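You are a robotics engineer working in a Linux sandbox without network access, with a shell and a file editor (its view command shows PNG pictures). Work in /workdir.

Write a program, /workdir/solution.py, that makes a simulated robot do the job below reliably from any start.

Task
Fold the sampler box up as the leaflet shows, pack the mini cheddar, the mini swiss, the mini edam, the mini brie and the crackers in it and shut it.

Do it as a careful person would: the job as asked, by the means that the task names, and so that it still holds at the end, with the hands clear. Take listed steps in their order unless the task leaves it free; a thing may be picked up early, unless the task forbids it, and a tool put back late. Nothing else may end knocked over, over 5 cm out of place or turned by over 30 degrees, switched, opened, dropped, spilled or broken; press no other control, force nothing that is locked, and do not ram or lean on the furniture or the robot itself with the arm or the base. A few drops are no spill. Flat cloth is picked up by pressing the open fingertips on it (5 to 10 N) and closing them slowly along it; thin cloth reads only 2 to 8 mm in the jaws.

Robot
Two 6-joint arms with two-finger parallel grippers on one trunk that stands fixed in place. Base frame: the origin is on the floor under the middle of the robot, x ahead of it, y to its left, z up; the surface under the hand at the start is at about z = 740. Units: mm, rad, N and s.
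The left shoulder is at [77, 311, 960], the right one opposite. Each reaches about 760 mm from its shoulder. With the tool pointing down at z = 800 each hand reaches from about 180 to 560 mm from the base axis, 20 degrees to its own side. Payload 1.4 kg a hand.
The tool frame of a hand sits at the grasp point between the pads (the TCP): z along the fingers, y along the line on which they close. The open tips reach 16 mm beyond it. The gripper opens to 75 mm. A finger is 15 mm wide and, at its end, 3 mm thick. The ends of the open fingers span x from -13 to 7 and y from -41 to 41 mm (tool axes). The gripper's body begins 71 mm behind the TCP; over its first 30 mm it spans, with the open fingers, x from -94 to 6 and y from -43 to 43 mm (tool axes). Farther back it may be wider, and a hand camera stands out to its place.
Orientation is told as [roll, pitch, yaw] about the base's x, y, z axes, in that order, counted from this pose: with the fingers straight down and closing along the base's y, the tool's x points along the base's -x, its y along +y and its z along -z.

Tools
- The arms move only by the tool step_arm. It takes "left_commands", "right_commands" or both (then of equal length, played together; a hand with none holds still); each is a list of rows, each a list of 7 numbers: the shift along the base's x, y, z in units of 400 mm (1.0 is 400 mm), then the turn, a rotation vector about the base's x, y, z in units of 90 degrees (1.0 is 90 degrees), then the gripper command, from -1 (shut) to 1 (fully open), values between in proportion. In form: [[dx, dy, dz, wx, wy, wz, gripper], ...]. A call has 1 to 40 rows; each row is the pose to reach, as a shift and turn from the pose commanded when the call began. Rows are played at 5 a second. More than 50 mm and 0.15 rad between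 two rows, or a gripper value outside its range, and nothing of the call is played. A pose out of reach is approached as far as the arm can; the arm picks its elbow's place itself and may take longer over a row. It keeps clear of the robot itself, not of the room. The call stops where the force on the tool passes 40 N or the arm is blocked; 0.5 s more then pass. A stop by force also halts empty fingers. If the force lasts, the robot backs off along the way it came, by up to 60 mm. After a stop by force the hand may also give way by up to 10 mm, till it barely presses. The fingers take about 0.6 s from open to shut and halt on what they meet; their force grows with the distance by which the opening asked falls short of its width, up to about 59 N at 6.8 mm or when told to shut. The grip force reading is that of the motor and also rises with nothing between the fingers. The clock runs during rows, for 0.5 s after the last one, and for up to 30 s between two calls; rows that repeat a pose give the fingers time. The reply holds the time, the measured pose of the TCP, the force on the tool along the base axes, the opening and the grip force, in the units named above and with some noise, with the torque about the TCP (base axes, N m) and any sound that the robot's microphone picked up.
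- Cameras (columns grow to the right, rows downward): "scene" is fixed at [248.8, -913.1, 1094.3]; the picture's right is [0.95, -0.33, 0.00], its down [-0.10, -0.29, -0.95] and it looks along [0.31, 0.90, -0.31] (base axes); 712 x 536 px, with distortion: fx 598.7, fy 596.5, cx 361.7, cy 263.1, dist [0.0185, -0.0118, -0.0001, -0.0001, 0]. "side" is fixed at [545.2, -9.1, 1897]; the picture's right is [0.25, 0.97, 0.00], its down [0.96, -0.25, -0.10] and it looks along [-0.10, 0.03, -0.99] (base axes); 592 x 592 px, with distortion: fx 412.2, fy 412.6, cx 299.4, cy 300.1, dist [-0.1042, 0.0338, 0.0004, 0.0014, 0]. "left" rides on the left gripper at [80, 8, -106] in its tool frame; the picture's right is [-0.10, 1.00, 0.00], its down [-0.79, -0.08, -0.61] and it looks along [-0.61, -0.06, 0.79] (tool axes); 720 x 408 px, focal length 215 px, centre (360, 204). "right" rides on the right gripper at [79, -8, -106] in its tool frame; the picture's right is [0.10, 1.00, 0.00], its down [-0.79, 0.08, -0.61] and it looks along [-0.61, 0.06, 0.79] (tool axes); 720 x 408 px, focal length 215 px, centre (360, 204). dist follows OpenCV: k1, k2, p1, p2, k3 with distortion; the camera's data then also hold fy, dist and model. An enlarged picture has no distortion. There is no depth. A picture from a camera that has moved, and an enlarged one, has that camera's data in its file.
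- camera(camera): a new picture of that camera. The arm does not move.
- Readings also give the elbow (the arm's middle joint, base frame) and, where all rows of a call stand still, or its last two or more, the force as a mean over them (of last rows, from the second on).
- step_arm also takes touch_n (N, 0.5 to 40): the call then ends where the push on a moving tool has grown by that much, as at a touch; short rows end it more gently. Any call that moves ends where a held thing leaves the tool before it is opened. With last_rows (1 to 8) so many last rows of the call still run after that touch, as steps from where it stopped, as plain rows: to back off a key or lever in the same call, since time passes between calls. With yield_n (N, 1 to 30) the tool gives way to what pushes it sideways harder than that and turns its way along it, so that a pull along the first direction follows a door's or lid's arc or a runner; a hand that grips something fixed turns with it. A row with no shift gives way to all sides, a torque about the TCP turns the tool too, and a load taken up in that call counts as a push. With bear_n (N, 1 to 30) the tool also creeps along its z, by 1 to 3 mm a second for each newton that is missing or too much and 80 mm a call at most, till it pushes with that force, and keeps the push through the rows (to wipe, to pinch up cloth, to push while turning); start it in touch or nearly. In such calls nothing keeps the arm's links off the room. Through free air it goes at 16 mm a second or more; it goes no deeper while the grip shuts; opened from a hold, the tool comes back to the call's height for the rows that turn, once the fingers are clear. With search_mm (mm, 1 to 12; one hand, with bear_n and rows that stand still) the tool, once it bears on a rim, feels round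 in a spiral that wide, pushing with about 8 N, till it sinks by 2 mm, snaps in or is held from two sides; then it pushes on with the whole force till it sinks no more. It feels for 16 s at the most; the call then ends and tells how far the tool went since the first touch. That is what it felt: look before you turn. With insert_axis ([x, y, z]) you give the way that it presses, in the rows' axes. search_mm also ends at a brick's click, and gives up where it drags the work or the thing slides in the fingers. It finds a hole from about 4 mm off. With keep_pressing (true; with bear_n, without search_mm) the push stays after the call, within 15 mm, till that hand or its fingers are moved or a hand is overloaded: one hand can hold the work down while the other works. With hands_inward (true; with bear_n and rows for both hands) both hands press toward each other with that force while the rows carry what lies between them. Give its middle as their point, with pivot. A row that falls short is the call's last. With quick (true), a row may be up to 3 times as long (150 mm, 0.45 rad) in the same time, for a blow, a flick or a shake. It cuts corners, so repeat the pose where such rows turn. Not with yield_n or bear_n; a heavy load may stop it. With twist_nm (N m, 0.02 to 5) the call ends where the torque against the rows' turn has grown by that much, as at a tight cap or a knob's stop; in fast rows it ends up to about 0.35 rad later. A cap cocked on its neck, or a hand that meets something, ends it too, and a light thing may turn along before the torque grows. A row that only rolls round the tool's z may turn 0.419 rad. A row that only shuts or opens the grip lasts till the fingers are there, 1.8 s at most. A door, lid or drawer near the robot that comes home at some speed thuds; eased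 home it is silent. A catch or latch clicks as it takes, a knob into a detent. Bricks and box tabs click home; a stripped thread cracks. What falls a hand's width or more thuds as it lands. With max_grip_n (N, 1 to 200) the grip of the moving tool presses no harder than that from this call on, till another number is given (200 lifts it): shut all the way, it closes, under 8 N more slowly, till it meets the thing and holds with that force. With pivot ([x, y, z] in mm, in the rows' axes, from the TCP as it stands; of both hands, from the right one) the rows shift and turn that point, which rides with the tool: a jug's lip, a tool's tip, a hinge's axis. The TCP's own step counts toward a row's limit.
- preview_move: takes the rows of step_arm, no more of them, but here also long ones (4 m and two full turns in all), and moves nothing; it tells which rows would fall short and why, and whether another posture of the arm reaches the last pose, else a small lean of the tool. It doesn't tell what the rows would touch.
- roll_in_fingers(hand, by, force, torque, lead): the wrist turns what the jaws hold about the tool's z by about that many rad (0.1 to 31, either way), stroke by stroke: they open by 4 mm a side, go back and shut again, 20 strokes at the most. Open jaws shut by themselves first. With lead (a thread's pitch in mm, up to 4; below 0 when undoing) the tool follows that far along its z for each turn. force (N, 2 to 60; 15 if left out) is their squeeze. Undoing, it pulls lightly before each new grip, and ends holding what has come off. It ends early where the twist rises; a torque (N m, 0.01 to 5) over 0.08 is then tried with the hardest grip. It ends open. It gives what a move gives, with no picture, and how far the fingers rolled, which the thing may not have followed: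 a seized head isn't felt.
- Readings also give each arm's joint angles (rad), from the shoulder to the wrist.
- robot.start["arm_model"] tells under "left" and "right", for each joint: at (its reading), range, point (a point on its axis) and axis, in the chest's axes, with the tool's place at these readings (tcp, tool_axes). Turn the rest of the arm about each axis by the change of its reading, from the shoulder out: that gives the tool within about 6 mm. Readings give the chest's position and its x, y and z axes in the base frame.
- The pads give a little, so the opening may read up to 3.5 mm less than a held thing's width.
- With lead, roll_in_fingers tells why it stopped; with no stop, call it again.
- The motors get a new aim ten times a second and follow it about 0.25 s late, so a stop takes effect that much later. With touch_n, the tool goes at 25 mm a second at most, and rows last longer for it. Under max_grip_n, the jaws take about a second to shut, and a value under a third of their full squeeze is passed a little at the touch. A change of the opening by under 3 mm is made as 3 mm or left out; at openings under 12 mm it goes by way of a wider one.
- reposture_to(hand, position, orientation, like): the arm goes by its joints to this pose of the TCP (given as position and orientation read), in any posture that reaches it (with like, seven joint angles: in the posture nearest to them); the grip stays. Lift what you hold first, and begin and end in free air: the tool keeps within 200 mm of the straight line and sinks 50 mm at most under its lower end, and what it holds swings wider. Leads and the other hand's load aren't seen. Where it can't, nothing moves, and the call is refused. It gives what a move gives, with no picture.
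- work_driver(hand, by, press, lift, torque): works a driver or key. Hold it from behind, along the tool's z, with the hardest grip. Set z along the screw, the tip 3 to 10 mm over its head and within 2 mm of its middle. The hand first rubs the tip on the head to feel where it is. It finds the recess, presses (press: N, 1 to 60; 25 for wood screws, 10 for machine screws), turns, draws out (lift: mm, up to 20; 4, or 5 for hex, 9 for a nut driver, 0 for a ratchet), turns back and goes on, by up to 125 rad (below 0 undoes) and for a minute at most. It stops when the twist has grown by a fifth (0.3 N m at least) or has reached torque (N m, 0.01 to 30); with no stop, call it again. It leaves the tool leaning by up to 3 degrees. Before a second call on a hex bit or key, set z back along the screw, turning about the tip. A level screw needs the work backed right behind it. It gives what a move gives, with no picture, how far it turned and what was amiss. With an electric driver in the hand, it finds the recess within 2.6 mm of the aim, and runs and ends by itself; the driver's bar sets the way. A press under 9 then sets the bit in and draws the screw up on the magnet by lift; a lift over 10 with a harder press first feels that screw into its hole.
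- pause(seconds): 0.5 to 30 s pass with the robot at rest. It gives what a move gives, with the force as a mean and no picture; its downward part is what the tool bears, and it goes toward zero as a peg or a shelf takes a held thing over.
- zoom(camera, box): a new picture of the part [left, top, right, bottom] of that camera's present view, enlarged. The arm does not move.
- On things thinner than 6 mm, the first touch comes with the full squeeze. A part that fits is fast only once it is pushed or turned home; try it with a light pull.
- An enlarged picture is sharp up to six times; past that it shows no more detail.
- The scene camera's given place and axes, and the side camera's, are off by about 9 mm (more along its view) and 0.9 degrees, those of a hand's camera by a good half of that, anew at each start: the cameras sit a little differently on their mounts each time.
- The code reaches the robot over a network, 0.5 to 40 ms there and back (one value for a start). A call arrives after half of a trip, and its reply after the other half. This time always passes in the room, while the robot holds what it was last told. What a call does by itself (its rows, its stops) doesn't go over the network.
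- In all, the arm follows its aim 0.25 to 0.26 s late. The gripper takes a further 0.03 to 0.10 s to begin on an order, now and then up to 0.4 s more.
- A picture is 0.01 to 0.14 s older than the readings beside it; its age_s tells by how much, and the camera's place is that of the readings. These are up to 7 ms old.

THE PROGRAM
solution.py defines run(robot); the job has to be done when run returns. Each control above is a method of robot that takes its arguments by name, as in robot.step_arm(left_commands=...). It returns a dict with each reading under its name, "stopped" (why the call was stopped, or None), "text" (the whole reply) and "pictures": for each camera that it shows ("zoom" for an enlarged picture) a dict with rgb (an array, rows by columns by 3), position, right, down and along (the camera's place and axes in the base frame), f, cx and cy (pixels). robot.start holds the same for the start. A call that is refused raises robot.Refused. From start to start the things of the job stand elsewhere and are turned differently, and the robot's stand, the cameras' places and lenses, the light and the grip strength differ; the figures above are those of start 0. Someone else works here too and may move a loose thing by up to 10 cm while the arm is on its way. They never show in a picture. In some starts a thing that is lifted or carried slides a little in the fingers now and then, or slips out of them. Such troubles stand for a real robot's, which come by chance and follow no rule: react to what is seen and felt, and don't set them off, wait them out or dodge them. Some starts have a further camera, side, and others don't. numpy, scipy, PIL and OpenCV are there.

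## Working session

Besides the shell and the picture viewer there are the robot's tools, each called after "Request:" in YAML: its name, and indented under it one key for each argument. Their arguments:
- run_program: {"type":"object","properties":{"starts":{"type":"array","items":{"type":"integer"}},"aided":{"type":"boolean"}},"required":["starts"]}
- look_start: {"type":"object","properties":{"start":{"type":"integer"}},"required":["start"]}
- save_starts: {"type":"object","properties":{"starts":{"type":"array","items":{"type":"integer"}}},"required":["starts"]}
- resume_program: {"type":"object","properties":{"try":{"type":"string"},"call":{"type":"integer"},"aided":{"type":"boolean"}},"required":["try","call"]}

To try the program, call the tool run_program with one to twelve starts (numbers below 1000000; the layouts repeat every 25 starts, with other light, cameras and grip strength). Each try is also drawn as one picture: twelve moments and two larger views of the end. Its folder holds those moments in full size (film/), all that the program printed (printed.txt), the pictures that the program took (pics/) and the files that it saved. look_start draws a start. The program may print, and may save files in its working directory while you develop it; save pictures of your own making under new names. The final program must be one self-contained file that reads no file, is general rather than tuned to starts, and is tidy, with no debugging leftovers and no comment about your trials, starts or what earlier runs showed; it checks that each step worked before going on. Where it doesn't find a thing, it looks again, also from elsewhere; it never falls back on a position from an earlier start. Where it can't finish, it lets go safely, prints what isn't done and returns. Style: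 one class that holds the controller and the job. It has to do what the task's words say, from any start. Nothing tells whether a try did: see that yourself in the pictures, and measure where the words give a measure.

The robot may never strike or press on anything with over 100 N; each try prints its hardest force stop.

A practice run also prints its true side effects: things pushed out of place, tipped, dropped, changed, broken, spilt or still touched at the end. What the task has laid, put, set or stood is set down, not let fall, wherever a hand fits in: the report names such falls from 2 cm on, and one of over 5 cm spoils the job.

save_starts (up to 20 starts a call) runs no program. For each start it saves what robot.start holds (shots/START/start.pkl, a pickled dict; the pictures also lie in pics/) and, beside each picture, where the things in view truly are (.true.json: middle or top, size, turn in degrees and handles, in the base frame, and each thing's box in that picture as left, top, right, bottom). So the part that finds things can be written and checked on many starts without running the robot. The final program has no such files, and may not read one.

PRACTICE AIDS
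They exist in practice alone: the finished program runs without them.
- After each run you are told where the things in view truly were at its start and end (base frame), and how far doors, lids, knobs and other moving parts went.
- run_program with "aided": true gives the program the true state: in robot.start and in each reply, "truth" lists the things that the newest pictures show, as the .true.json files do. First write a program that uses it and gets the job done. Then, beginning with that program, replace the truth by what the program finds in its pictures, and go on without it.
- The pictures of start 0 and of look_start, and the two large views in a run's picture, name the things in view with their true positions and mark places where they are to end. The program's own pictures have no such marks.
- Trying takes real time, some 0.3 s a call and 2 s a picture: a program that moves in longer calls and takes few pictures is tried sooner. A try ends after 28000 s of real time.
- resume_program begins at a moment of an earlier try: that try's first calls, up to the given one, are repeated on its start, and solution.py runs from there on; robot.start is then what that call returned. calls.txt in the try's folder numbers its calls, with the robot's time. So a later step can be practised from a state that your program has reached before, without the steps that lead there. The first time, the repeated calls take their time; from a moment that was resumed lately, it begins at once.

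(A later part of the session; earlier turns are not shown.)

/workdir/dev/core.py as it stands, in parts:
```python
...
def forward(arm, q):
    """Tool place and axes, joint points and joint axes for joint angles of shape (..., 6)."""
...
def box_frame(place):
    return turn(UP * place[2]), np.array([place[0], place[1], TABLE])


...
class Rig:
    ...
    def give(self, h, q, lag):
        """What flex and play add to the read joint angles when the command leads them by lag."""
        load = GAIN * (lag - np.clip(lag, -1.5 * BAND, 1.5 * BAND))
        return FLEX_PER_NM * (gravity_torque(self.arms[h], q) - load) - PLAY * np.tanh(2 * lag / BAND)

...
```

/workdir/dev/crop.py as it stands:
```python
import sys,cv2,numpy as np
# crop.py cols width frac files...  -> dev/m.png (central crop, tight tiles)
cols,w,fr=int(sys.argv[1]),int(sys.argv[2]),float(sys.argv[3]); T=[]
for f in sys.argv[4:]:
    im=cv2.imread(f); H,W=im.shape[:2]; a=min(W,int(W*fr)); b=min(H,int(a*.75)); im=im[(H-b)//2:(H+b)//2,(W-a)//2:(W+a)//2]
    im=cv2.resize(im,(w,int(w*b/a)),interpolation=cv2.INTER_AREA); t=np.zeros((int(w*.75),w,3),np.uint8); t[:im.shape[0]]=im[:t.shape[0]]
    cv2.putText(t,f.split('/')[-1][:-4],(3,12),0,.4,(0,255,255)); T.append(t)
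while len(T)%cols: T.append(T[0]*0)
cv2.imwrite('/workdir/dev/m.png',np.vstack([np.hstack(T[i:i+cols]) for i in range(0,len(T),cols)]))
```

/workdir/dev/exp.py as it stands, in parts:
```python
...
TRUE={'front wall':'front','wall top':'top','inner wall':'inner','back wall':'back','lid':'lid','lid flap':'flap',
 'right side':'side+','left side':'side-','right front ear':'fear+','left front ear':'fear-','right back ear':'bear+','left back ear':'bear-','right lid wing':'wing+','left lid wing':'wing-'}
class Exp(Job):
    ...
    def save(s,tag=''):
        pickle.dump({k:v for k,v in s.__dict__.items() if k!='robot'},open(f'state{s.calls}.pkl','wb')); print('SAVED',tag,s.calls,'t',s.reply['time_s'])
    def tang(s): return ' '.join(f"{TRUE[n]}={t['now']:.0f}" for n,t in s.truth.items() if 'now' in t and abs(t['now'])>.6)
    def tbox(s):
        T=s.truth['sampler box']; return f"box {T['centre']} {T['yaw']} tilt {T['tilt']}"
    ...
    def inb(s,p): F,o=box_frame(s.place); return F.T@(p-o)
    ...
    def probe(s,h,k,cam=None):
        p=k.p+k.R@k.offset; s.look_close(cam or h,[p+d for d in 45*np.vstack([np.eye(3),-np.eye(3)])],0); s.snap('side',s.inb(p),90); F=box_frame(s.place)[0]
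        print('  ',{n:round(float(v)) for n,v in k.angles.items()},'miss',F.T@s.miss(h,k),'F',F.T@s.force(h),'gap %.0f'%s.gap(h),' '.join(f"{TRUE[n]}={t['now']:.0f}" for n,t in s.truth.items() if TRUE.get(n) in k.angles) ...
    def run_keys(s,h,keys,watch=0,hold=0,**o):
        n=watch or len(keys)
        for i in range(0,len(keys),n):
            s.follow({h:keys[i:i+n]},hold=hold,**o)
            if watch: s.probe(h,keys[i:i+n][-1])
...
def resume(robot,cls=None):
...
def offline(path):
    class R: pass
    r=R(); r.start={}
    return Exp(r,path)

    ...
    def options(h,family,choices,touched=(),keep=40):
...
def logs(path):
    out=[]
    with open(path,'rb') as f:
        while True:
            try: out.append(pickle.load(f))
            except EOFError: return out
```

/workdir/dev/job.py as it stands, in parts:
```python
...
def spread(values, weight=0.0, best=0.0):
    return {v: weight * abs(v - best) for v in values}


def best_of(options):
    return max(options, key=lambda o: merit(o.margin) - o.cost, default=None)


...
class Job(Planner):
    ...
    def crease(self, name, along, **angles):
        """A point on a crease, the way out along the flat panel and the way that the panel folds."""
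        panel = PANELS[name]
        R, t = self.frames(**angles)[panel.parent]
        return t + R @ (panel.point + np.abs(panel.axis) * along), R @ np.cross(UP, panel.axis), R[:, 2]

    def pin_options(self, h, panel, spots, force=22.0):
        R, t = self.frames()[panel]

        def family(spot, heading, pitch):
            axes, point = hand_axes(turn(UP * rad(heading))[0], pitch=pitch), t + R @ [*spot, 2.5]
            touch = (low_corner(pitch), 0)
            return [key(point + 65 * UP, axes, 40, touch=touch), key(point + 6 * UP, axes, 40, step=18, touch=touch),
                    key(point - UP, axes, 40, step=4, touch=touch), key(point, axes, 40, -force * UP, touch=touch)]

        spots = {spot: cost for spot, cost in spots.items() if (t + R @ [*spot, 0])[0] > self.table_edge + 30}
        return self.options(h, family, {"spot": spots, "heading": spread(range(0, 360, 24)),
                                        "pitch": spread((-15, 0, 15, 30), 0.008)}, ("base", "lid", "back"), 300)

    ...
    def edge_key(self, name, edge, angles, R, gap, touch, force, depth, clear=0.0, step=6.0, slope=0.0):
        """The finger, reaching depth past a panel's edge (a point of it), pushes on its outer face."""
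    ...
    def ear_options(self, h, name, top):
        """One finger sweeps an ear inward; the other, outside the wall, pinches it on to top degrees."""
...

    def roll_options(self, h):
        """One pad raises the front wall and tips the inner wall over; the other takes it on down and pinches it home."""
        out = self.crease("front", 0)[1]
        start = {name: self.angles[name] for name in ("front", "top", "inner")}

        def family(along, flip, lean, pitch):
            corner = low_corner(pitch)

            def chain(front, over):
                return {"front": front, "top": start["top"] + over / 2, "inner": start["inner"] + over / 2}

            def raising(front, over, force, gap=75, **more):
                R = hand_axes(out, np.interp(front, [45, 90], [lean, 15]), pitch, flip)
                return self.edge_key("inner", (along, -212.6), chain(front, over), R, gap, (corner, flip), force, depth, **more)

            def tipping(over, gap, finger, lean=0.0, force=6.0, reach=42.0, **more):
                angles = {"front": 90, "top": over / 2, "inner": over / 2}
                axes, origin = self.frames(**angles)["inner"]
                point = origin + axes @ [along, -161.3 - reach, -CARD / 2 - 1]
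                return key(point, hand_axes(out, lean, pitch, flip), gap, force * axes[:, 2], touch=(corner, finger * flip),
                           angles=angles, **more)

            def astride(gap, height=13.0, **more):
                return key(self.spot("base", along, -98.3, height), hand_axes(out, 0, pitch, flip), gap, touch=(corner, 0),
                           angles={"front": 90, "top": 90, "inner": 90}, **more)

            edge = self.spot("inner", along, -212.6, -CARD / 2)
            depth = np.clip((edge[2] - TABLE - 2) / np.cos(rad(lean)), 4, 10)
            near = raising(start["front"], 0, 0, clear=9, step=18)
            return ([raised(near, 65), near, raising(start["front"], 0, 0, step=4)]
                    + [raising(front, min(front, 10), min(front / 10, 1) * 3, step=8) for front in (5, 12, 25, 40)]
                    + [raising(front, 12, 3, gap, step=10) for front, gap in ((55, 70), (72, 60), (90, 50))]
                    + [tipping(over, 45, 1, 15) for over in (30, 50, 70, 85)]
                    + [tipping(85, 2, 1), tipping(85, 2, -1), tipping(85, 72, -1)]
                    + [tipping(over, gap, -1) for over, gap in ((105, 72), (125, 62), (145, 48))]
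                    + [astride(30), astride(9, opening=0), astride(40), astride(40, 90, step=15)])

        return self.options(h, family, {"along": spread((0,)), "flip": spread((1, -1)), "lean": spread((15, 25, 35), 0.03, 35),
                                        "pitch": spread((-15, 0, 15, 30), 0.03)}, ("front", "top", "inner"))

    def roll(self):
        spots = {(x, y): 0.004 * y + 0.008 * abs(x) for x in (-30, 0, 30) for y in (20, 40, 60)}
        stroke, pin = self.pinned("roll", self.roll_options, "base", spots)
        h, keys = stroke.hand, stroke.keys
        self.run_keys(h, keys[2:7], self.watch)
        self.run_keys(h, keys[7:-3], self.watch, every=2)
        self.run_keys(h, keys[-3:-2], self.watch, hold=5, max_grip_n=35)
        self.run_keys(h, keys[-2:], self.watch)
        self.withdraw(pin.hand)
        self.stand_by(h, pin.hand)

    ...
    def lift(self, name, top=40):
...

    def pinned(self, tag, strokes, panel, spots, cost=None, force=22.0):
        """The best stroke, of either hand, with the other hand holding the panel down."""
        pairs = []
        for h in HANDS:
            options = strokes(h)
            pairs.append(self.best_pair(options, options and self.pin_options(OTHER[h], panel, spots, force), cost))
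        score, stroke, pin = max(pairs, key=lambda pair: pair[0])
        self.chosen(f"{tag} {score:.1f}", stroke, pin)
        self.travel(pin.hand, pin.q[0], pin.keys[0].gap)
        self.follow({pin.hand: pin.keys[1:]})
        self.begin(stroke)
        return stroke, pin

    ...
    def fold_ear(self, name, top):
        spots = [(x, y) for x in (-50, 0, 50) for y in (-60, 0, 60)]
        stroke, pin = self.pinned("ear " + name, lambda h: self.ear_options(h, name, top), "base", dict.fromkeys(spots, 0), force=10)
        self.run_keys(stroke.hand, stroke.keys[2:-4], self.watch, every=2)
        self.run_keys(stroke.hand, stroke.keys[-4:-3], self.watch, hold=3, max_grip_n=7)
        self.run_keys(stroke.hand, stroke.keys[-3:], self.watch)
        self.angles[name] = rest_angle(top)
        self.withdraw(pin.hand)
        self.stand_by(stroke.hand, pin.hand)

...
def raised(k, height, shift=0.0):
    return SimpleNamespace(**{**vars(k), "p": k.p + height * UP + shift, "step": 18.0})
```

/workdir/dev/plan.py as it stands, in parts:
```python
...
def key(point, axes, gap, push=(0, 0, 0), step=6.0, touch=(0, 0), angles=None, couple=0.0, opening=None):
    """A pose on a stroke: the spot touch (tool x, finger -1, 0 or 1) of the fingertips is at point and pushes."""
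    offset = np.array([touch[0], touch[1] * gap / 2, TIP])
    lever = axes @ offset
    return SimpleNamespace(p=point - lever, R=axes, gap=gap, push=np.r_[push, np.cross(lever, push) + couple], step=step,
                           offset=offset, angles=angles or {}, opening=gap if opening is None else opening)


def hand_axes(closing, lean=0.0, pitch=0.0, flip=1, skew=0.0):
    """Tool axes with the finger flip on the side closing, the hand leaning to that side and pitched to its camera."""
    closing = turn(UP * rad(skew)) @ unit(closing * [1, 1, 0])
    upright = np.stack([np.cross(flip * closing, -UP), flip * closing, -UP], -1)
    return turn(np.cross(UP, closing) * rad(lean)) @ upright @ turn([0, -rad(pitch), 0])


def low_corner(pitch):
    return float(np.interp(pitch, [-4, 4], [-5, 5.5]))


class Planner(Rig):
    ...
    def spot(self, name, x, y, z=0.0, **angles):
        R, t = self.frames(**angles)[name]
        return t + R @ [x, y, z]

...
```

Request:
resume_program:
  try: "039_start22"
  call: 366
  aided: true

```text
start 22: the program ran to its end; ended at 523 s after 286 calls; force stops 0; side effects: none; picture: runs/040_start22/film.png
truly, at the start (base frame, mm): sampler box middle [417.0, -21.0, 741.0], turned 174.0 degrees; mini cheddar middle [511.0, 260.0, 751.0], turned 85.0 degrees; sampler box inside top [417.0, -23.0, 743.0], turned 174.0 degrees; mini swiss middle [404.0, -555.0, 751.0], turned -16.0 degrees; mini edam middle [383.0, 271.0, 751.0], turned -17.0 degrees; mini brie middle [673.0, 206.0, 751.0], turned -32.0 degrees; crackers middle [508.0, -542.0, 751.0], turned 56.0 degrees; sampler box right front ear middle [307.0, 118.0, 741.0], turned to -0.0 degrees (shut 90.0, open 0.0); sampler box right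 side middle [294.0, -9.0, 741.0], turned to 0.0 degrees (shut 90.0, open 0.0); sampler box front wall middle [430.0, 107.0, 741.0], turned to -0.0 degrees (shut 90.0, open 0.0); sampler box wall top middle [432.0, 136.0, 741.0], turned to -0.0 degrees (shut 90.0, open 0.0); sampler box inner wall middle [435.0, 166.0, 741.0], turned to 0.0 degrees (shut 90.0, open 0.0); sampler box lid flap middle [380.0, -389.0, 741.0], turned to 0.0 degrees (shut 90.0, open 0.0); sampler box right back ear middle [282.0, -136.0, 741.0], turned to 0.0 degrees (shut 90.0, open 0.0); sampler box left front ear middle [552.0, 94.0, 741.0], turned to -0.0 degrees (shut 90.0, open 0.0); sampler box left side middle [539.0, -33.0, 741.0], turned to 0.0 degrees (shut 90.0, open 0.0)
truly, at the end (base frame, mm): sampler box middle [366.0, -25.0, 742.0], turned 157.0 degrees; mini cheddar middle [514.0, 264.0, 751.0], turned 86.0 degrees; sampler box inside top [366.0, -27.0, 743.0], turned 157.0 degrees; mini swiss middle [404.0, -555.0, 751.0], turned -16.0 degrees; mini edam middle [386.0, 277.0, 751.0], turned -8.0 degrees; mini brie middle [673.0, 206.0, 751.0], turned -32.0 degrees; crackers middle [508.0, -542.0, 751.0], turned 56.0 degrees; sampler box lid flap middle [224.0, -366.0, 747.0], turned to 14.2 degrees (shut 90.0, open 0.0); sampler box left lid wing middle [372.0, -304.0, 742.0], turned to 0.1 degrees (shut 90.0, open 0.0); sampler box lid middle [269.0, -257.0, 741.0], turned to 0.0 degrees (shut 90.0, open 0.0); sampler box right lid wing middle [164.0, -217.0, 742.0], turned to 0.0 degrees (shut 90.0, open 0.0); sampler box left back ear middle [416.0, -184.0, 766.0], turned to 3.1 degrees (shut 90.0, open 0.0); sampler box back wall middle [317.0, -144.0, 742.0],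 turned to -0.0 degrees (shut 90.0, open 0.0); sampler box right front ear middle [331.0, 105.0, 777.0], turned to 72.1 degrees (shut 90.0, open 0.0); sampler box inner wall middle [421.0, 106.0, 815.0], turned to 20.5 degrees (shut 90.0, open 0.0); sampler box right back ear middle [253.0, -86.0, 778.0], turned to 88.1 degrees (shut 90.0, open 0.0)
truly, parts that move: sampler box right front ear turns from 90 (shut) to 0 (open) degrees: -0 at the start, -0 to 128.7 on the way, 72.1 at the end; sampler box right side turns from 90 (shut) to 0 (open) degrees: 0 at the start, 0 to 128.6 on the way, 64.3 at the end; sampler box front wall turns from 90 (shut) to 0 (open) degrees: -0 at the start, -0.6 to 99.3 on the way, 53 at the end; sampler box wall top turns from 90 (shut) to 0 (open) degrees: -0 at the start, -0.4 to 15.5 on the way, 3.9 at the end; sampler box inner wall turns from 90 (shut) to 0 (open) degrees: 0 at the start, -3.1 to 61.8 on the way, 20.5 at the end; sampler box lid flap turns from 90 (shut) to 0 (open) degrees: 0 at the start, 0 to 14.2 on the way, 14.2 at the end; sampler box right back ear turns from 90 (shut) to 0 (open) degrees: 0 at the start, 0 to 172 on the way, 88.1 at the end; sampler box left front ear turns from 90 (shut) to 0 (open) degrees: -0 at the start, -0.1 to 127.7 on the way, 71.6 at the end
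] gap 35 fear-=69 side-=92 
   {'fear-': 135, 'side-': 90} miss [ 0.7 -6.8  9.9] F [ 6.1 -3.2 13.1] gap 30 fear-=68 side-=92 
   {'fear-': 120, 'side-': 90} miss [ -7.6  11.5 -31.5] F [-0.2 -0.2 -1.3] gap 74 fear-=38 side-=72 
fear+=72 side+=68 top=1 inner=4 flap=14 bear+=89 fear-=38 side-=70 bear-=3 box [385.0, 22.0, 742.0] 157.0 tilt 0
SAVED  516 t 440.8
lift inner left 1.8 {along: 22, flip: 1, pitch: 0}
  settled [ 0.6 -0.  -0.4]
   {'inner': 15} miss [ 0.5 -2.2  1.3] F [-1.9  0.3 21. ] gap 65 inner=12 
   {'inner': 28} miss [-0.2 -5.2 -1.3] F [-2.8  0.4 12.8] gap 47 inner=24 
   {'inner': 28} miss [-2.4 -2.2 -1.6] F [ 0.6 -1.2 -0.1] gap 75 inner=16 
fear+=72 side+=68 top=1 inner=16 flap=14 bear+=88 fear-=38 side-=70 bear-=3 box [383.0, 16.0, 742.0] 157.0 tilt 0
SAVED  549 t 463.8
roll 3.8 left 1.6 {along: 0, flip: 1, lean: 35, pitch: 0} right 2.2 {spot: (0, 60), heading: 336, pitch: -15}
  settled [1.4 0.7 1.1]
   {'front': 5, 'top': 4, 'inner': 19} miss [ 2.3  1.3 -3.1] F [-2.4 -2.2 -1.8] gap 75 front=5 top=5 inner=18 
   {'front': 25, 'top': 6, 'inner': 21} miss [ 1.8  3.5 -4. ] F [-2.9 -4.3 -3.7] gap 75 front=21 top=10 inner=28 
   {'front': 40, 'top': 6, 'inner': 21} miss [ 2.3  3.8 -4. ] F [-3.2 -3.2 -1.9] gap 75 front=36 top=12 inner=30 
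   {'front': 72, 'top': 7, 'inner': 22} miss [ 1.   1.3 -2.7] F [-3.9 -2.6  0.4] gap 61 front=69 top=11 inner=28 
   {'front': 90, 'top': 15, 'inner': 15} miss [ 0.4 -0.2 -0.7] F [-0.3 -2.  -0.2] gap 47 front=86 top=10 inner=28 
   {'front': 90, 'top': 35, 'inner': 35} miss [0.1 0.8 6.1] F [0.  1.5 7.4] gap 44 front=95 top=15 inner=41 
   {'front': 90, 'top': 42, 'inner': 42} miss [-0.6  9.7  6.5] F [ 3.   1.5 11.5] gap 7 front=99 top=16 inner=52 
   {'front': 90, 'top': 42, 'inner': 42} miss [  1.6 -15.9 -19. ] F [ 0.4 -0.2  0.1] gap 72 front=49 top=5 inner=43 
   {'front': 90, 'top': 62, 'inner': 62} miss [  4.  -12.3   0.9] F [-0.4 -1.5  2.4] gap 64 front=58 top=5 inner=43 
   {'front': 90, 'top': 90, 'inner': 90} miss [  5.3 -17.6  16.3] F [ 3.2 -7.5 10.5] gap 32 front=63 top=2 inner=25 
   {'front': 90, 'top': 90, 'inner': 90} miss [ 4.3 -2.4 22.6] F [ 7.8 -7.3 16.7] gap 2 front=92 top=-0 inner=-3 
   {'front': 90, 'top': 90, 'inner': 90} miss [ -9.9  20.9 -13.1] F [ 0.1 -1.5  0.3] gap 40 front=89 top=4 inner=19 
fear+=72 side+=64 front=53 top=4 inner=20 flap=14 bear+=88 fear-=72 side-=62 bear-=3 box [366.0, -25.0, 742.0] 157.0 tilt 0
SAVED  652 t 522.9
[[0.3 0.3 0.7 0.5 0.7 0.8]
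 [0.3 0.5 0.9 0.8 0.7 0.7]]
```

```bash
cd /workdir; head -22 runs/040_start22/printed.txt | cut -c1-200; ls runs/040_start22/pics | grep png | tr '\n' ' '; R=runs/040_start22/pics; python3 dev/crop.py 4 320 1 $(ls $R/*.png | head -18 | tail -12)
```

```text
ear bear+ 3.8 right 1.0 {lean: 10, pitch: 0, flip: 1, skew: 0} left 2.3 {spot: (-50, -60), heading: 192, pitch: 0}
  settled [ 0.3  0.2 -0.8]
   {'bear+': 125, 'side+': 80} miss [-0.9  3.2  0.5] F [1.6 2.2 2.6] gap 36 side+=89 bear+=131 
   {'bear+': 175, 'side+': 80} miss [-0.2  7.2  4.7] F [0.9 3.2 7. ] gap 6 side+=77 bear+=172 
   {'bear+': 120, 'side+': 80} miss [ 0.6 -1.3 -4.9] F [ 1.1  0.7 -0.6] gap 75 side+=68 bear+=89 
fear+=72 side+=68 top=1 inner=4 flap=14 bear+=89 side-=73 box [410.0, 18.0, 742.0] 179.0 tilt 0
SAVED  410 t 359.7
ear bear- 3.0 right 1.0 {lean: 0, pitch: 0, flip: 1, skew: 15} left 2.7 {spot: (0, -60), heading: 192, pitch: -15}
  settled [ 2.2 -3.5 -1.7]
   {'bear-': 125, 'side-': 90} miss [ -6.2 -10.4   4.4] F [-5.8 -2.1  0. ] gap 35 side-=101 bear-=3 
   {'bear-': 175, 'side-': 90} miss [ 5.7  1.9 -0.5] F [2.3 2.6 1. ] gap 14 side-=89 bear-=3 
   {'bear-': 120, 'side-': 90} miss [ 8.4 -0.9 -3.7] F [-0.7 -0.2  0. ] gap 75 side-=71 bear-=3 
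fear+=72 side+=68 top=1 inner=4 flap=14 bear+=89 side-=70 bear-=3 box [381.0, 31.0, 742.0] 161.0 tilt 0
SAVED  463 t 398.9
ear fear- 2.1 left 0.9 {lean: 0, pitch: -15, flip: 1, skew: -15} right 1.0 {spot: (50, 60), heading: 216, pitch: 30}
  settled [-0.8  1.3  4. ]
   {'fear-': 125, 'side-': 90} miss [-3.6 -1.3 10.8] F [0.4 1.1 8.6] gap 35 fear-=69 side-=92 
   {'fear-': 135, 'side-': 90} miss [ 0.7 -6.8  9.9] F [ 6.1 -3.2 13.1] gap 30 fear-=68 side-=92 
   {'fear-': 120, 'side-': 90} miss [ -7.6  11.5 -31.5] F [-0.2 -0.2 -1.3] gap 74 fear-=38 side-=72 
fear+=72 side+=68 top=1 inner=4 flap=14 bear+=89 fear-=38 side-=70 bear-=3 box [385.0, 22.0, 742.0] 157.0 tilt 0
SAVED  516 t 440.8
lift inner left 1.8 {along: 22, flip: 1, pitch: 0}
408_zoom.png 409_zoom.png 437_zoom.png 438_zoom.png 442_zoom.png 443_zoom.png 446_zoom.png 447_zoom.png 454_zoom.png 492_zoom.png 494_zoom.png 497_zoom.png 498_zoom.png 501_zoom.png 502_zoom.png 509_zoom.png 547_zoom.png 548_zoom.png 551_zoom.png 552_zoom.png 556_zoom.png 557_zoom.png 564_zoom.png 586_zoom.png 587_zoom.png 590_zoom.png 591_zoom.png 594_zoom.png 595_zoom.png 598_zoom.png 620_zoom.png 621_zoom.png 624_zoom.png 625_zoom.png 628_zoom.png 629_zoom.png 636_zoom.png 637_zoom.png 642_zoom.png 643_zoom.png 650_zoom.png 651_zoom.png 660_zoom.png 661_zoom.png 671_zoom.png 672_zoom.png 679_zoom.png 680_zoom.png 687_zoom.png 688_zoom.png 691_zoom.png 692_zoom.png 695_zoom.png 696_zoom.png 703_zoom.png 
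```

View /workdir/dev/m.png

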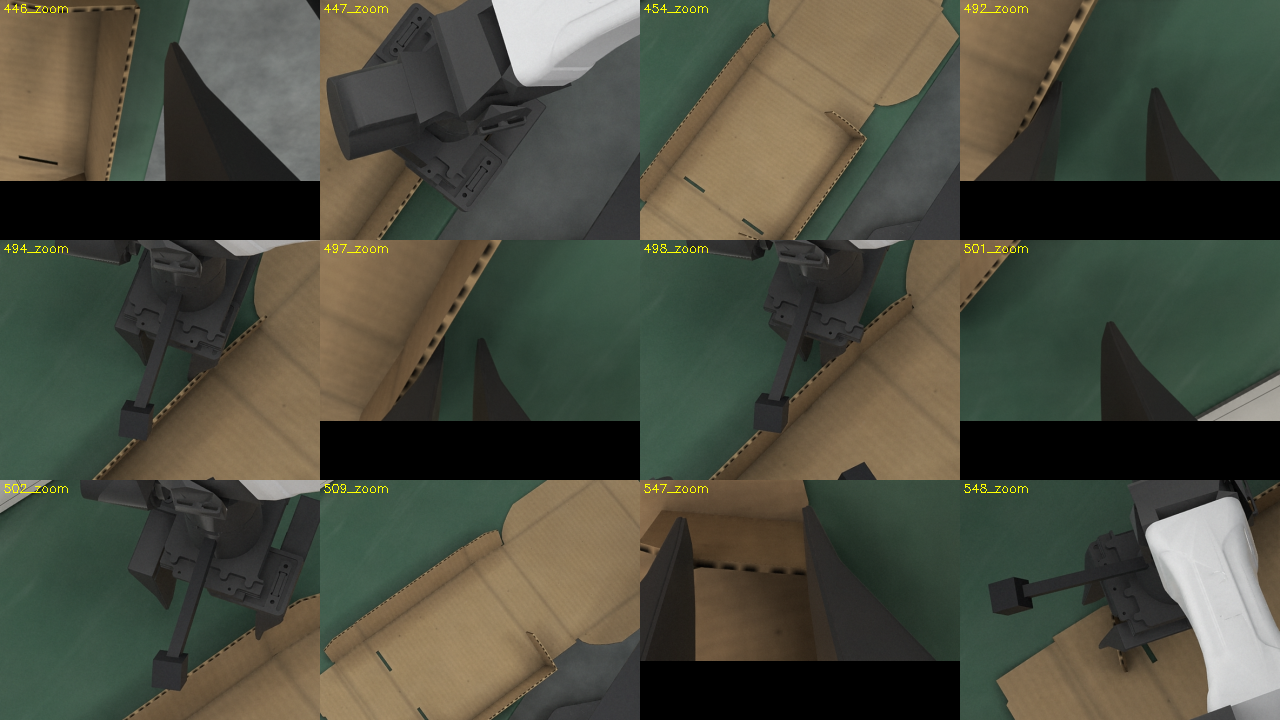

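```bash
cd /workdir; R=runs/040_start22/pics; python3 dev/crop.py 4 320 1 $R/{642,643,650,651,660,661,671,672,679,680,687,688}_zoom.png; cat > dev/t2.py <<'E'
from exp import *
L=logs('/workdir/runs/040_start22/log.pkl'); c=offline('/workdir/runs/040_start22/state549.pkl'); h='left'; F=box_frame(c.place)[0]
for l in L:
    if 585<l['n']<630 and l['rows'][h]:
        d=l[h]; q=d['q']+c.arms[h].offset+c.give(h,d['q'],d['cmd']-d['q']); p,R=forward(c.arms[h],q)[:2]
        print(l['n'],c.inb(p+R@[0,d['gap']/2,15]),c.inb(p+R@[0,-d['gap']/2,15]),'F',F.T@d['F'],'push',F.T@d['push'][:3],'trim',np.degrees(d['trim']))
E
cd dev; python3 t2.py
```

```text
589 [  0.7 -93.6  97.4] [  0.6 -41.  114.3] F [-2.9 -2.   0.8] push [-0.   2.7 -1.2] trim [-0.5 -0.5 -0.4 -0.2  1.9  0.2]
591 [  0.1 -82.3  97.6] [  0.3 -36.8 110. ] F [-0.3 -2.  -0.2] push [ 0.   5.2 -3. ] trim [-0.4 -0.4 -0.5 -0.3  2.1  0.3]
595 [ -0.3 -68.8  92.7] [ -0.7 -26.3 104.3] F [ 1.2 -1.2  3.6] push [-0.   4.3 -4.1] trim [-0.6 -0.4 -0.5 -0.1  2.2  0.3]
597 [ -0.4 -63.1  86.6] [ -0.5 -20.8  98.3] F [-0.4 -0.3  5.7] push [-0.   3.3 -4.9] trim [-0.8 -0.7 -0.1 -0.2  2.4 -0.3]
599 [ -0.2 -57.9  82.9] [ -0.4 -15.5  94.6] F [0.  1.5 7.4] push [-0.   2.1 -5.6] trim [-0.8 -0.6 -0.3  0.   2.5 -0.5]
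603 [ -0.4 -55.2  78.2] [ -0.8 -13.1  89.7] F [-0.3  1.   9.9] push [-0.   1.  -5.9] trim [-0.7 -0.1 -0.4 -0.2  2.4 -0.7]
605 [ -0.6 -50.4  74.1] [ -0.7 -17.7  81.3] F [3.5 0.9 9.6] push [-0.   0.5 -6. ] trim [-0.6  0.3 -0.1 -0.7  2.4 -0.8]
607 [ -0.8 -49.8  72.7] [ -0.7 -32.9  74.2] F [ 3.   1.7 11. ] push [-0.   0.5 -6. ] trim [-0.5  0.7  0.1 -0.7  3.  -0.9]
609 [ -0.9 -48.5  72. ] [ -0.8 -41.3  72.2] F [ 3.   1.5 11.5] push [-0.   0.5 -6. ] trim [-0.6  1.1 -0.  -0.5  3.7 -0.9]
613 [ -0.7 -48.5  71.4] [ -0.6 -41.7  71.5] F [-1.5  6.3 17.3] push [-0.   0.5 -6. ] trim [-0.7  1.4  0.2 -0.7  4.7 -0.7]
615 [ -0.9 -63.3  73.3] [ -0.9 -38.6  74.5] F [-2.3  6.5 11.2] push [-0.   0.5 -6. ] trim [-1.4  1.6  0.5 -0.8  5.2 -1. ]
617 [  -0.4 -151.3   54.3] [  -1.2 -102.6   47.2] F [-1.1 -2.1  2.1] push [-0.   0.5 -6. ] trim [-2.   2.2  0.5 -0.8  6.4 -1.8]
619 [   1.2 -143.2   51. ] [  1.4 -71.4  46.6] F [ 0.4 -0.2  0.1] push [-0.   0.5 -6. ] trim [-0.2  1.  -0.5  0.7  0.7 -0.6]
623 [   1.6 -142.4   49. ] [  2.  -70.5  45. ] F [-3.1 -0.4  1.6] push [-0.  -0.9 -5.9] trim [-0.2 -0.4 -0.5  1.3 -1.4 -0.2]
625 [   2.4 -139.1   43.5] [  2.8 -70.   40.1] F [-0.5 -0.   1.8] push [ 0.  -2.2 -5.5] trim [ 0.1 -0.7 -0.5  1.2 -2.7  0.2]
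627 [   3.4 -134.9   39. ] [  3.7 -71.4  36.5] F [-0.4 -1.5  2.4] push [ 0.  -3.4 -4.9] trim [ 0.4 -1.1 -0.6  1.1 -4.3  0.6]
```

View /workdir/dev/m.png

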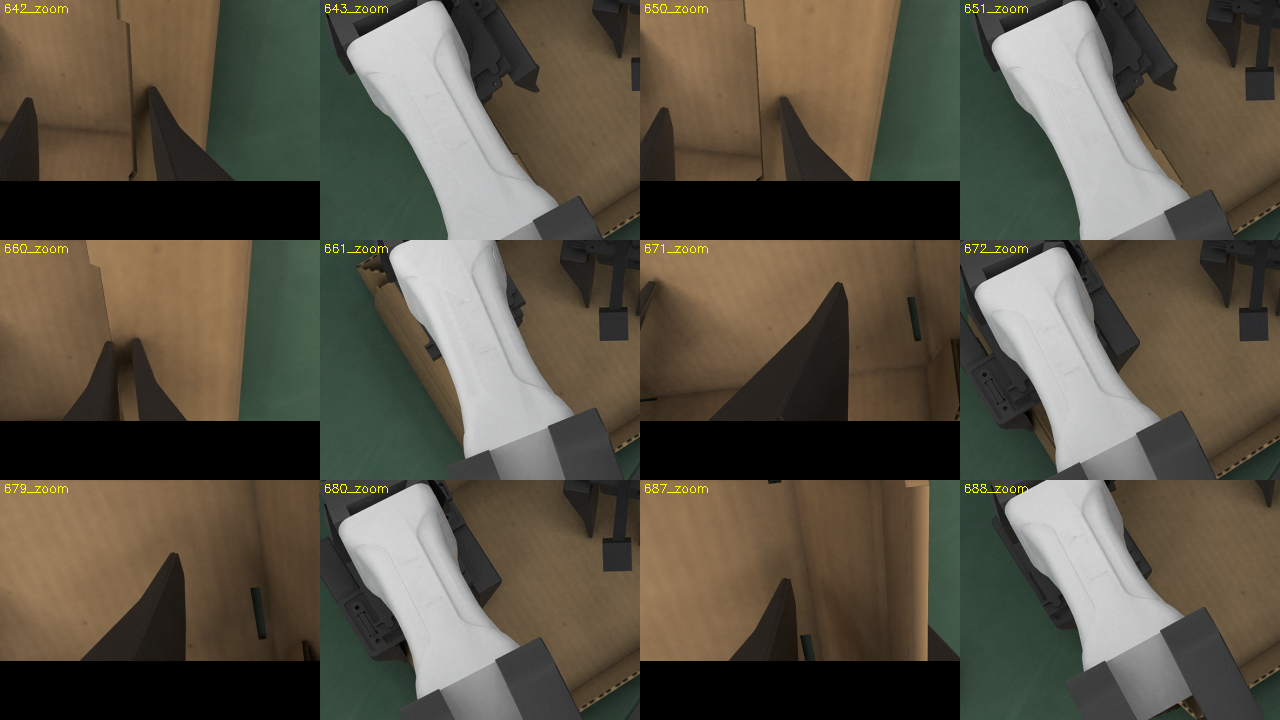

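```bash
cd /workdir; python3 - <<'E'
s=open('dev/job.py').read()
a=s.index('    def roll_options'); b=s.index('    def roll(self)')
s=s[:a]+'''    def roll_options(self, h):
        """The rear finger raises the front wall and rolls the inner wall over; the other backs the wall and pinches it."""
        out = self.crease("front", 0)[1]
        start = {name: self.angles[name] for name in ("front", "top", "inner")}
        frame = box_frame(self.place)[0]

        def family(flip, lean, pitch):
            touch = (low_corner(pitch), -flip)

            def raising(front, bend, force, gap=3, clear=0, **more):
                angles = {"front": front, "top": start["top"] + bend, "inner": start["inner"] + bend}
                return self.edge_key("inner", (0, -212.6), angles, hand_axes(out, lean, pitch, flip), gap, touch, force, depth,
                                     clear + 3, slope=-17, **more)

            def rolling(over, force=6.0, **more):
                c, s, reach = np.cos(rad(over)), np.sin(rad(over)), np.interp(over, [30, 60, 90, 130, 180], [42, 40, 36, 36, 45])
                rear = np.array([-99.5 + reach * s - 3 * c, 60.5 + reach * c + 3 * s]) + [np.interp(over, [90, 180], [-1.5, 3]), 0]
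                span = rear - [-103.1 - np.interp(over, [30, 60, 95], [45, 12, 0]), min(40, rear[1])]
                tilt = min(np.degrees(np.arctan2(span[1], span[0])), lean)
                push = frame @ [0, np.interp(over, [30, 70, 110, 150], [0.6, 0, 0, 0.7]), -np.interp(over, [30, 70, 110, 170], [0.6, 1, 1, 0.2])]
                return key(self.spot("base", 0, rear[0], rear[1] - CARD / 2), hand_axes(out, tilt, pitch, flip),
                           min(span[0] / np.cos(rad(tilt)), 72), force * push, touch=touch,
                           angles={"front": 90, "top": 15, "inner": over - 15}, **more)

            def astride(gap, height=14.0, push=(0, 0, 0), **more):
                return key(self.spot("base", 0, -98.3, height), hand_axes(out, 0, pitch, flip), gap, frame @ push,
                           touch=(touch[0], 0), angles={"front": 90, "top": 90, "inner": 90}, **more)

            edge = self.spot("inner", 0, -212.6, -CARD / 2)
            depth = np.clip(edge[2] - TABLE - 5, 3, 10)
            near = raising(start["front"], 0, 0, clear=9, step=18)
            return ([raised(near, 65), near, raising(start["front"], 0, 0, step=4)]
                    + [raising(front, min(front / 2, 7), min(front / 10, 1) * 3, step=8) for front in (5, 12, 25)]
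                    + [raising(front, 7, 3, gap, step=10) for front, gap in ((40, 20), (60, 40), (78, 55))]
                    + [rolling(over) for over in (30, 45, 60, 75, 90, 105, 120, 135, 150, 165)]
                    + [astride(9, push=(0, 4, 0), opening=0), astride(9, 10, (0, 4, -10), opening=0), astride(40), astride(40, 90, step=15)])

        return self.options(h, family, {"flip": spread((1, -1)), "lean": spread((28, 35), 0.03, 35),
                                        "pitch": spread((-15, 0, 15, 30), 0.03)}, ("front", "top", "inner"))

'''+s[b:]
s=s.replace('''        self.run_keys(h, keys[2:7], self.watch)
        self.run_keys(h, keys[7:-3], self.watch, every=2)
        self.run_keys(h, keys[-3:-2], self.watch, hold=5, max_grip_n=35)
        self.run_keys(h, keys[-2:], self.watch)''','''        self.run_keys(h, keys[2:6], 0)
        self.run_keys(h, keys[6:9], 3, every=2)
        self.run_keys(h, keys[9:-4], self.watch, every=2, max_grip_n=35)
        self.run_keys(h, keys[-4:-2], 1, hold=5)
        self.run_keys(h, keys[-2:], self.watch)''')
s=s.replace('''    def pin_options(self, h, panel, spots, force=22.0):''','''    def pin_options(self, h, panel, spots, force=24.0):''')
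s=s.replace('''            return [key(point + 65 * UP, axes, 40, touch=touch), key(point + 6 * UP, axes, 40, step=18, touch=touch),
                    key(point - UP, axes, 40, step=4, touch=touch), key(point, axes, 40, -force * UP, touch=touch)]''','''            return [key(point + 65 * UP, axes, 65, touch=touch), key(point + 6 * UP, axes, 65, step=18, touch=touch),
                    key(point - UP, axes, 65, step=4, touch=touch), key(point, axes, 65, -force * UP, touch=touch)]''')
s=s.replace("self.table_edge + 30}","self.table_edge + 45}")
s=s.replace('''("base", "lid", "back"), 300)''','''("base", "lid", "back", "front", "top"), 300)''')
s=s.replace('''cost=None, force=22.0):''','''cost=None, force=24.0):''')
s=s.replace('''        spots = [(x, y) for x in (-50, 0, 50) for y in (-60, 0, 60)]
        stroke, pin = self.pinned("ear " + name, lambda h: self.ear_options(h, name, top), "base", dict.fromkeys(spots, 0), force=10)''','''        way = 1 if "b" in name else -1
        spots = {(x, way * y): 0.4 * ((y - 120) / 90) ** 2 for x in (-50, 0, 50) for y in (-20, 20, 60, 115)}
        stroke, pin = self.pinned("ear " + name, lambda h: self.ear_options(h, name, top), "base", spots)''')
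open('dev/job.py','w').write(s)
s=open('dev/exp.py').read()
s=s.replace("if TRUE.get(n) in k.angles)","if TRUE.get(n) in k.angles or ('top' in k.angles and TRUE.get(n,'x')[:4] in ('side','fear')))")
open('dev/exp.py','w').write(s)
E
cat > dev/t2.py <<'E'
from exp import *
c=offline('/workdir/runs/040_start22/state410.pkl')
c.travel=c.follow=c.begin=lambda *a,**k:None
class Stop(Exception): pass
def rk(*a,**k): raise Stop
c.run_keys=rk
for n,t in (('bear-',175),('fear-',135)):
    try: c.fold_ear(n,t)
    except Stop: pass
c.angles.update({'fear-':72,'bear+':90,'bear-':90,'inner':16,'top':1})
try: c.roll()
except Stop: pass
o=best_of(c.roll_options('left'))
for k in o.keys: print(c.inb(k.p+k.R@k.offset),round(k.gap),np.degrees(np.arccos(-k.R[2,2])).round(),k.push[:3])
E
cd dev; time python3 t2.py
```

```text
ear bear- 2.9 right 1.0 {lean: 0, pitch: 0, flip: 1, skew: 15} left 1.2 {spot: (50, 115), heading: 264, pitch: 30}
ear fear- 3.3 left 1.0 {lean: 0, pitch: 0, flip: -1, skew: 0} right 2.1 {spot: (50, -115), heading: 288, pitch: 30}
roll 3.6 left 1.7 {flip: 1, lean: 35, pitch: 15} right 2.1 {spot: (0, 60), heading: 312, pitch: 0}
[   0.  -219.1   67. ] 3 38.0 [-0. -0.  0.]
[   0.  -219.1    2. ] 3 38.0 [-0. -0.  0.]
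[   0.  -210.6    4.7] 3 38.0 [-0. -0.  0.]
[   0.  -207.2   18.6] 3 38.0 [-0.  -1.2  1.1]
[   0.  -199.2   36.8] 3 38.0 [-0.  -2.2  2.1]
[   0.  -185.    58.8] 3 38.0 [-0.  -2.5  1.7]
[   0.  -164.6   78.1] 20 38.0 [-0.1 -2.8  1. ]
[  -0.  -134.4   95. ] 40 38.0 [-0.1 -3.  -0.1]
[   0.  -103.9  100.5] 55 38.0 [-0.1 -2.8 -1. ]
[ -0.  -82.6  98.4] 72 38.0 [-0.1 -3.6 -3.6]
[ -0.  -74.1  91.6] 70 38.0 [-0.  -2.2 -4.5]
[  0.  -67.9  83.1] 58 38.0 [-0.  -0.9 -5.4]
[  0.  -65.1  73.2] 55 38.0 [ 0.  0. -6.]
[  0.  -65.   63.5] 46 34.0 [ 0.  0. -6.]
[ -0.  -64.7  54.1] 41 25.0 [ 0.  0. -6.]
[  0.  -66.8  45.1] 37 17.0 [-0.  -1.  -5.2]
[ -0.  -70.5  36.5] 33 15.0 [-0.1 -2.6 -4. ]
[ -0.  -75.6  27.7] 27 15.0 [-0.1 -4.2 -2.8]
[ -0.  -83.4  20.4] 20 15.0 [-0.1 -4.2 -1.6]
[  0.  -98.3  15.5] 9 15.0 [-0.1 -4.   0. ]
[  0.  -98.3  11.5] 9 15.0 [ -0.1  -4.  -10. ]
[  0.  -98.3  15.5] 40 15.0 [0. 0. 0.]
[  0.  -98.3  91.5] 40 15.0 [0. 0. 0.]
real	0m3.743s
user	0m3.569s
sys	0m0.167s
```

```bash
cd /workdir; cat > solution.py <<'E'
import sys
sys.path.insert(0,'/workdir/dev')
from exp import *
def run(robot):
    c=resume(robot); c.sync()
    def done(): c.sync(); print(c.tang(),c.tbox()); c.save()
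    c.watch=0
    c.fold_ear('bear-',175); done()
    c.fold_ear('fear-',135); done()
    c.lift('inner',55); done()
    c.watch=2
    c.roll(); done()
E
```

```text
(no output)
```

Request:
resume_program:
  try: "040_start22"
  call: 410
  aided: true

```text
start 22: the program ran to its end; ended at 436 s after 93 calls; force stops 0; side effects: sampler is still touched; sampler front is still touched; picture: runs/041_start22/film.png
truly, at the start (base frame, mm): sampler box middle [417.0, -21.0, 741.0], turned 174.0 degrees; mini cheddar middle [511.0, 260.0, 751.0], turned 85.0 degrees; sampler box inside top [417.0, -23.0, 743.0], turned 174.0 degrees; mini swiss middle [404.0, -555.0, 751.0], turned -16.0 degrees; mini edam middle [383.0, 271.0, 751.0], turned -17.0 degrees; mini brie middle [673.0, 206.0, 751.0], turned -32.0 degrees; crackers middle [508.0, -542.0, 751.0], turned 56.0 degrees; sampler box right front ear middle [307.0, 118.0, 741.0], turned to -0.0 degrees (shut 90.0, open 0.0); sampler box right side middle [294.0, -9.0, 741.0], turned to 0.0 degrees (shut 90.0, open 0.0); sampler box front wall middle [430.0, 107.0, 741.0], turned to -0.0 degrees (shut 90.0, open 0.0); sampler box wall top middle [432.0, 136.0, 741.0], turned to -0.0 degrees (shut 90.0, open 0.0); sampler box inner wall middle [435.0, 166.0, 741.0], turned to 0.0 degrees (shut 90.0, open 0.0); sampler box lid flap middle [380.0, -389.0, 741.0], turned to 0.0 degrees (shut 90.0, open 0.0); sampler box right back ear middle [282.0, -136.0, 741.0], turned to 0.0 degrees (shut 90.0, open 0.0); sampler box left front ear middle [552.0, 94.0, 741.0], turned to -0.0 degrees (shut 90.0, open 0.0); sampler box left side middle [539.0, -33.0, 741.0], turned to 0.0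 degrees (shut 90.0, open 0.0)
truly, at the end (base frame, mm): sampler box middle [407.0, 19.0, 742.0], turned 179.0 degrees; mini cheddar middle [511.0, 262.0, 751.0], turned 83.0 degrees; sampler box inside top [407.0, 18.0, 743.0], turned 179.0 degrees; mini swiss middle [404.0, -555.0, 751.0], turned -16.0 degrees; mini edam middle [383.0, 271.0, 751.0], turned -17.0 degrees; mini brie middle [673.0, 206.0, 751.0], turned -32.0 degrees; crackers middle [508.0, -542.0, 751.0], turned 56.0 degrees; sampler box right front ear middle [328.0, 128.0, 776.0], turned to 71.9 degrees (shut 90.0, open 0.0); sampler box front wall middle [409.0, 148.0, 741.0], turned to -0.0 degrees (shut 90.0, open 0.0); sampler box left front ear middle [487.0, 125.0, 775.0], turned to 72.4 degrees (shut 90.0, open 0.0); sampler box wall top middle [409.0, 178.0, 742.0], turned to 1.1 degrees (shut 90.0, open 0.0); sampler box inner wall middle [409.0, 207.0, 744.0], turned to 4.1 degrees (shut 90.0, open 0.0); sampler box left side middle [512.0, 18.0, 767.0], turned to 71.6 degrees (shut 90.0, open 0.0); sampler box right side middle [301.0, 21.0, 766.0], turned to 68.3 degrees (shut 90.0, open 0.0); sampler box right back ear middle [327.0, -78.0, 777.0], turned to 88.9 degrees (shut 90.0, open 0.0); sampler box left back ear middle [489.0, -99.0, 774.0], turned to 50.1 degrees (shut 90.0, open 0.0)
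truly, parts that move: sampler box right front ear turns from 90 (shut) to 0 (open) degrees: -0 at the start, -0 to 72.1 on the way, 71.9 at the end; sampler box right side turns from 90 (shut) to 0 (open) degrees: 0 at the start, 0 to 89 on the way, 68.3 at the end; sampler box front wall turns from 90 (shut) to 0 (open) degrees: -0 at the start, -0 to 0.1 on the way, -0 at the end; sampler box wall top turns from 90 (shut) to 0 (open) degrees: -0 at the start, -0 to 1.1 on the way, 1.1 at the end; sampler box inner wall turns from 90 (shut) to 0 (open) degrees: 0 at the start, 0 to 4.1 on the way, 4.1 at the end; sampler box lid flap turns from 90 (shut) to 0 (open) degrees: 0 at the start, 0 to 14.2 on the way, 14.2 at the end; sampler box right back ear turns from 90 (shut) to 0 (open) degrees: 0 at the start, 0 to 172 on the way, 88.9 at the end; sampler box left front ear turns from 90 (shut) to 0 (open) degrees: -0 at the start, -1.4 to 131.4 on the way, 72.4 at the end
ear bear- 2.9 right 1.0 {lean: 0, pitch: 0, flip: 1, skew: 15} left 1.2 {spot: (50, 115), heading: 264, pitch: 30}
  settled [15.6  1.   6.3]
fear+=72 side+=68 top=1 inner=4 flap=14 bear+=89 side-=57 bear-=50 box [407.0, 19.0, 742.0] 179.0 tilt 0
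SAVED  460 t 404.5
ear fear- 1.1 left 0.4 {lean: 0, pitch: 0, flip: -1, skew: 0} right 1.9 {spot: (50, -115), heading: 216, pitch: 15}
  settled [1.8 0.1 1.8]
PREVIEW right hand would fall short: row 2, 3, 4, 5, 6, 7 (row 2: the arm would meet the other arm; short by 21.0 mm and 0.052 rad; no clear posture reaches the last pose from here; it does with the tool turn
SAVED short 503 t 436.2
```

```bash
cd /workdir; cat > dev/tl.py <<'E'
from exp import *
import sys,glob
# tl.py run hand n0 n1 state
run=glob.glob(f'/workdir/runs/{sys.argv[1]}*')[0]; L=logs(run+'/log.pkl'); h=sys.argv[2]; n0,n1=map(int,sys.argv[3:5])
c=offline(glob.glob(f'/workdir/runs/*_{run.split("_")[-1]}/state{sys.argv[5]}.pkl')[-1]); F=box_frame(c.place)[0]
for l in L:
    if n0<=l['n']<=n1 and l['rows'][h]:
        d=l[h]; q=d['q']+c.arms[h].offset+c.give(h,d['q'],d['cmd']-d['q']); p,R=forward(c.arms[h],q)[:2]
        print(l['n'],l['rows'][h],c.inb(p+R@[0,d['gap']/2,15]),c.inb(p+R@[0,-d['gap']/2,15]),'F',F.T@d['F'],'trim',np.degrees(d['trim']),*(('lag',np.degrees(d['cmd']-d['q']),'q',np.degrees(q).round()) if len(sys.argv)>6 else ()))
E
cd dev; python3 tl.py 041 right 410 442 410 1
```

```text
417 20 [-139.7  125.5   73.8] [-125.2  129.6   73.7] F [ 4.6  0.9 -0.3] trim [0. 0. 0. 0. 0. 0.] lag [-0.1  1.5 -1.2 -0.2 -0.4  0.8] q [16. 63. 43. 74. 89. 91.]
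419 2 [-144.5  132.7   45.9] [-130.2  136.5   45.7] F [-1.9 -1.3  3.1] trim [-0.4 -0.2 -0.2  0.4  0.3  0.1] lag [-0.4  2.2  0.1  0.3  0.9  0.3] q [15. 64. 49. 67. 90. 91.]
421 2 [-153.2  133.1   38.7] [-138.9  136.8   38. ] F [-0.8 -0.3  4.3] trim [-0.1  0.3 -0.6  0.9  0.2  0.1] lag [-0.   3.5 -0.1  1.8  0.8 -0.8] q [15. 64. 51. 63. 90. 91.]
423 2 [-155.4  132.3   35.6] [-141.1  136.1   34.8] F [2.6 1.  4.4] trim [-0.1  1.4 -0.9  2.1  0.2 -0. ] lag [ 0.5  3.7 -1.4  4.4  0.4 -0.9] q [15. 65. 50. 63. 90. 92.]
425 2 [-156.   132.2   35.1] [-141.9  135.9   34.3] F [-5.1 -0.1  5.5] trim [ 0.1  1.8 -0.6  3.3  0.2 -0.1] lag [ 0.7  4.1  0.7  5.7 -0.6 -1. ] q [15. 65. 50. 63. 90. 92.]
427 2 [-156.3  132.    34.8] [-142.2  135.7   34. ] F [-4.2  0.2  5.8] trim [ 0.3  2.2 -0.2  4.4  0.1 -0.2] lag [ 0.9  4.5  1.1  6.9 -0.7 -1.1] q [15. 65. 50. 63. 90. 92.]
429 2 [-157.2  132.    33.3] [-143.3  135.6   32.5] F [-3.   1.1  6.7] trim [ 0.5  2.5  0.1  5.5  0.  -0.3] lag [ 1.1  4.5  1.6  8.1 -0.9 -1.2] q [15. 65. 49. 63. 90. 91.]
431 2 [-156.1  132.4   35. ] [-141.9  135.8   34. ] F [-8.4 -0.1  3.4] trim [ 0.7  2.6  0.6  6.7 -0.1 -0.4] lag [ 1.2  0.7  1.8  6.3 -0.6 -0.5] q [15. 64. 52. 61. 90. 93.]
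433 2 [-150.6  132.1   41.5] [-136.7  135.5   40.6] F [-8.6 -0.3  5. ] trim [ 0.8  2.6  0.9  7.2 -0.1 -1.1] lag [ 1.3  1.3  2.7  8.2 -0.8 -2.5] q [15. 62. 54. 61. 90. 93.]
435 2 [-107.   130.2   31.8] [-82.  137.2  33.4] F [-7.2 -0.   3.8] trim [ 0.9  3.   1.6  7.2 -0.1 -1.6] lag [ 0.9  1.6  1.2  4.9 -1.4 -1. ] q [17. 58. 62. 64. 89. 92.]
437 2 [-126.3  124.9   32.7] [-82.1 136.9  33.7] F [-6.4  1.   4.8] trim [ 0.4  2.9  0.5  4.7  0.3 -1.5] lag [ 1.7  0.4  1.4  5.2 -0.9  0.2] q [17. 58. 63. 61. 90. 93.]
439 2 [-138.9  122.3   33.3] [-81.7 137.1  33.7] F [-1.4  6.8  4.5] trim [ 0.7  2.4  0.4  4.7  0.1 -0.8] lag [ 2.8  3.2 -0.1  5.2 -3.6  1.1] q [17. 59. 62. 61. 91. 94.]
441 2 [-101.1   76.9   21.8] [-38.5  96.3  28.6] F [2.4 2.1 0. ] trim [ 1.6  1.7  0.7  4.7 -0.8 -0.1] lag [-0.   1.7 -0.9  1.1 -1.8  0.8] q [23. 61. 60. 66. 89. 97.]
```

```bash
cd /workdir; ls runs/041_start22/film; python3 dev/crop.py 3 420 1 $(ls runs/041_start22/film/*.png | tail -6)
```

```text
00_323s.png
01_341s.png
02_341s.png
03_360s.png
04_360s.png
05_379s.png
06_379s.png
07_404s.png
08_404s.png
09_426s.png
10_426s.png
11_436s.png
```

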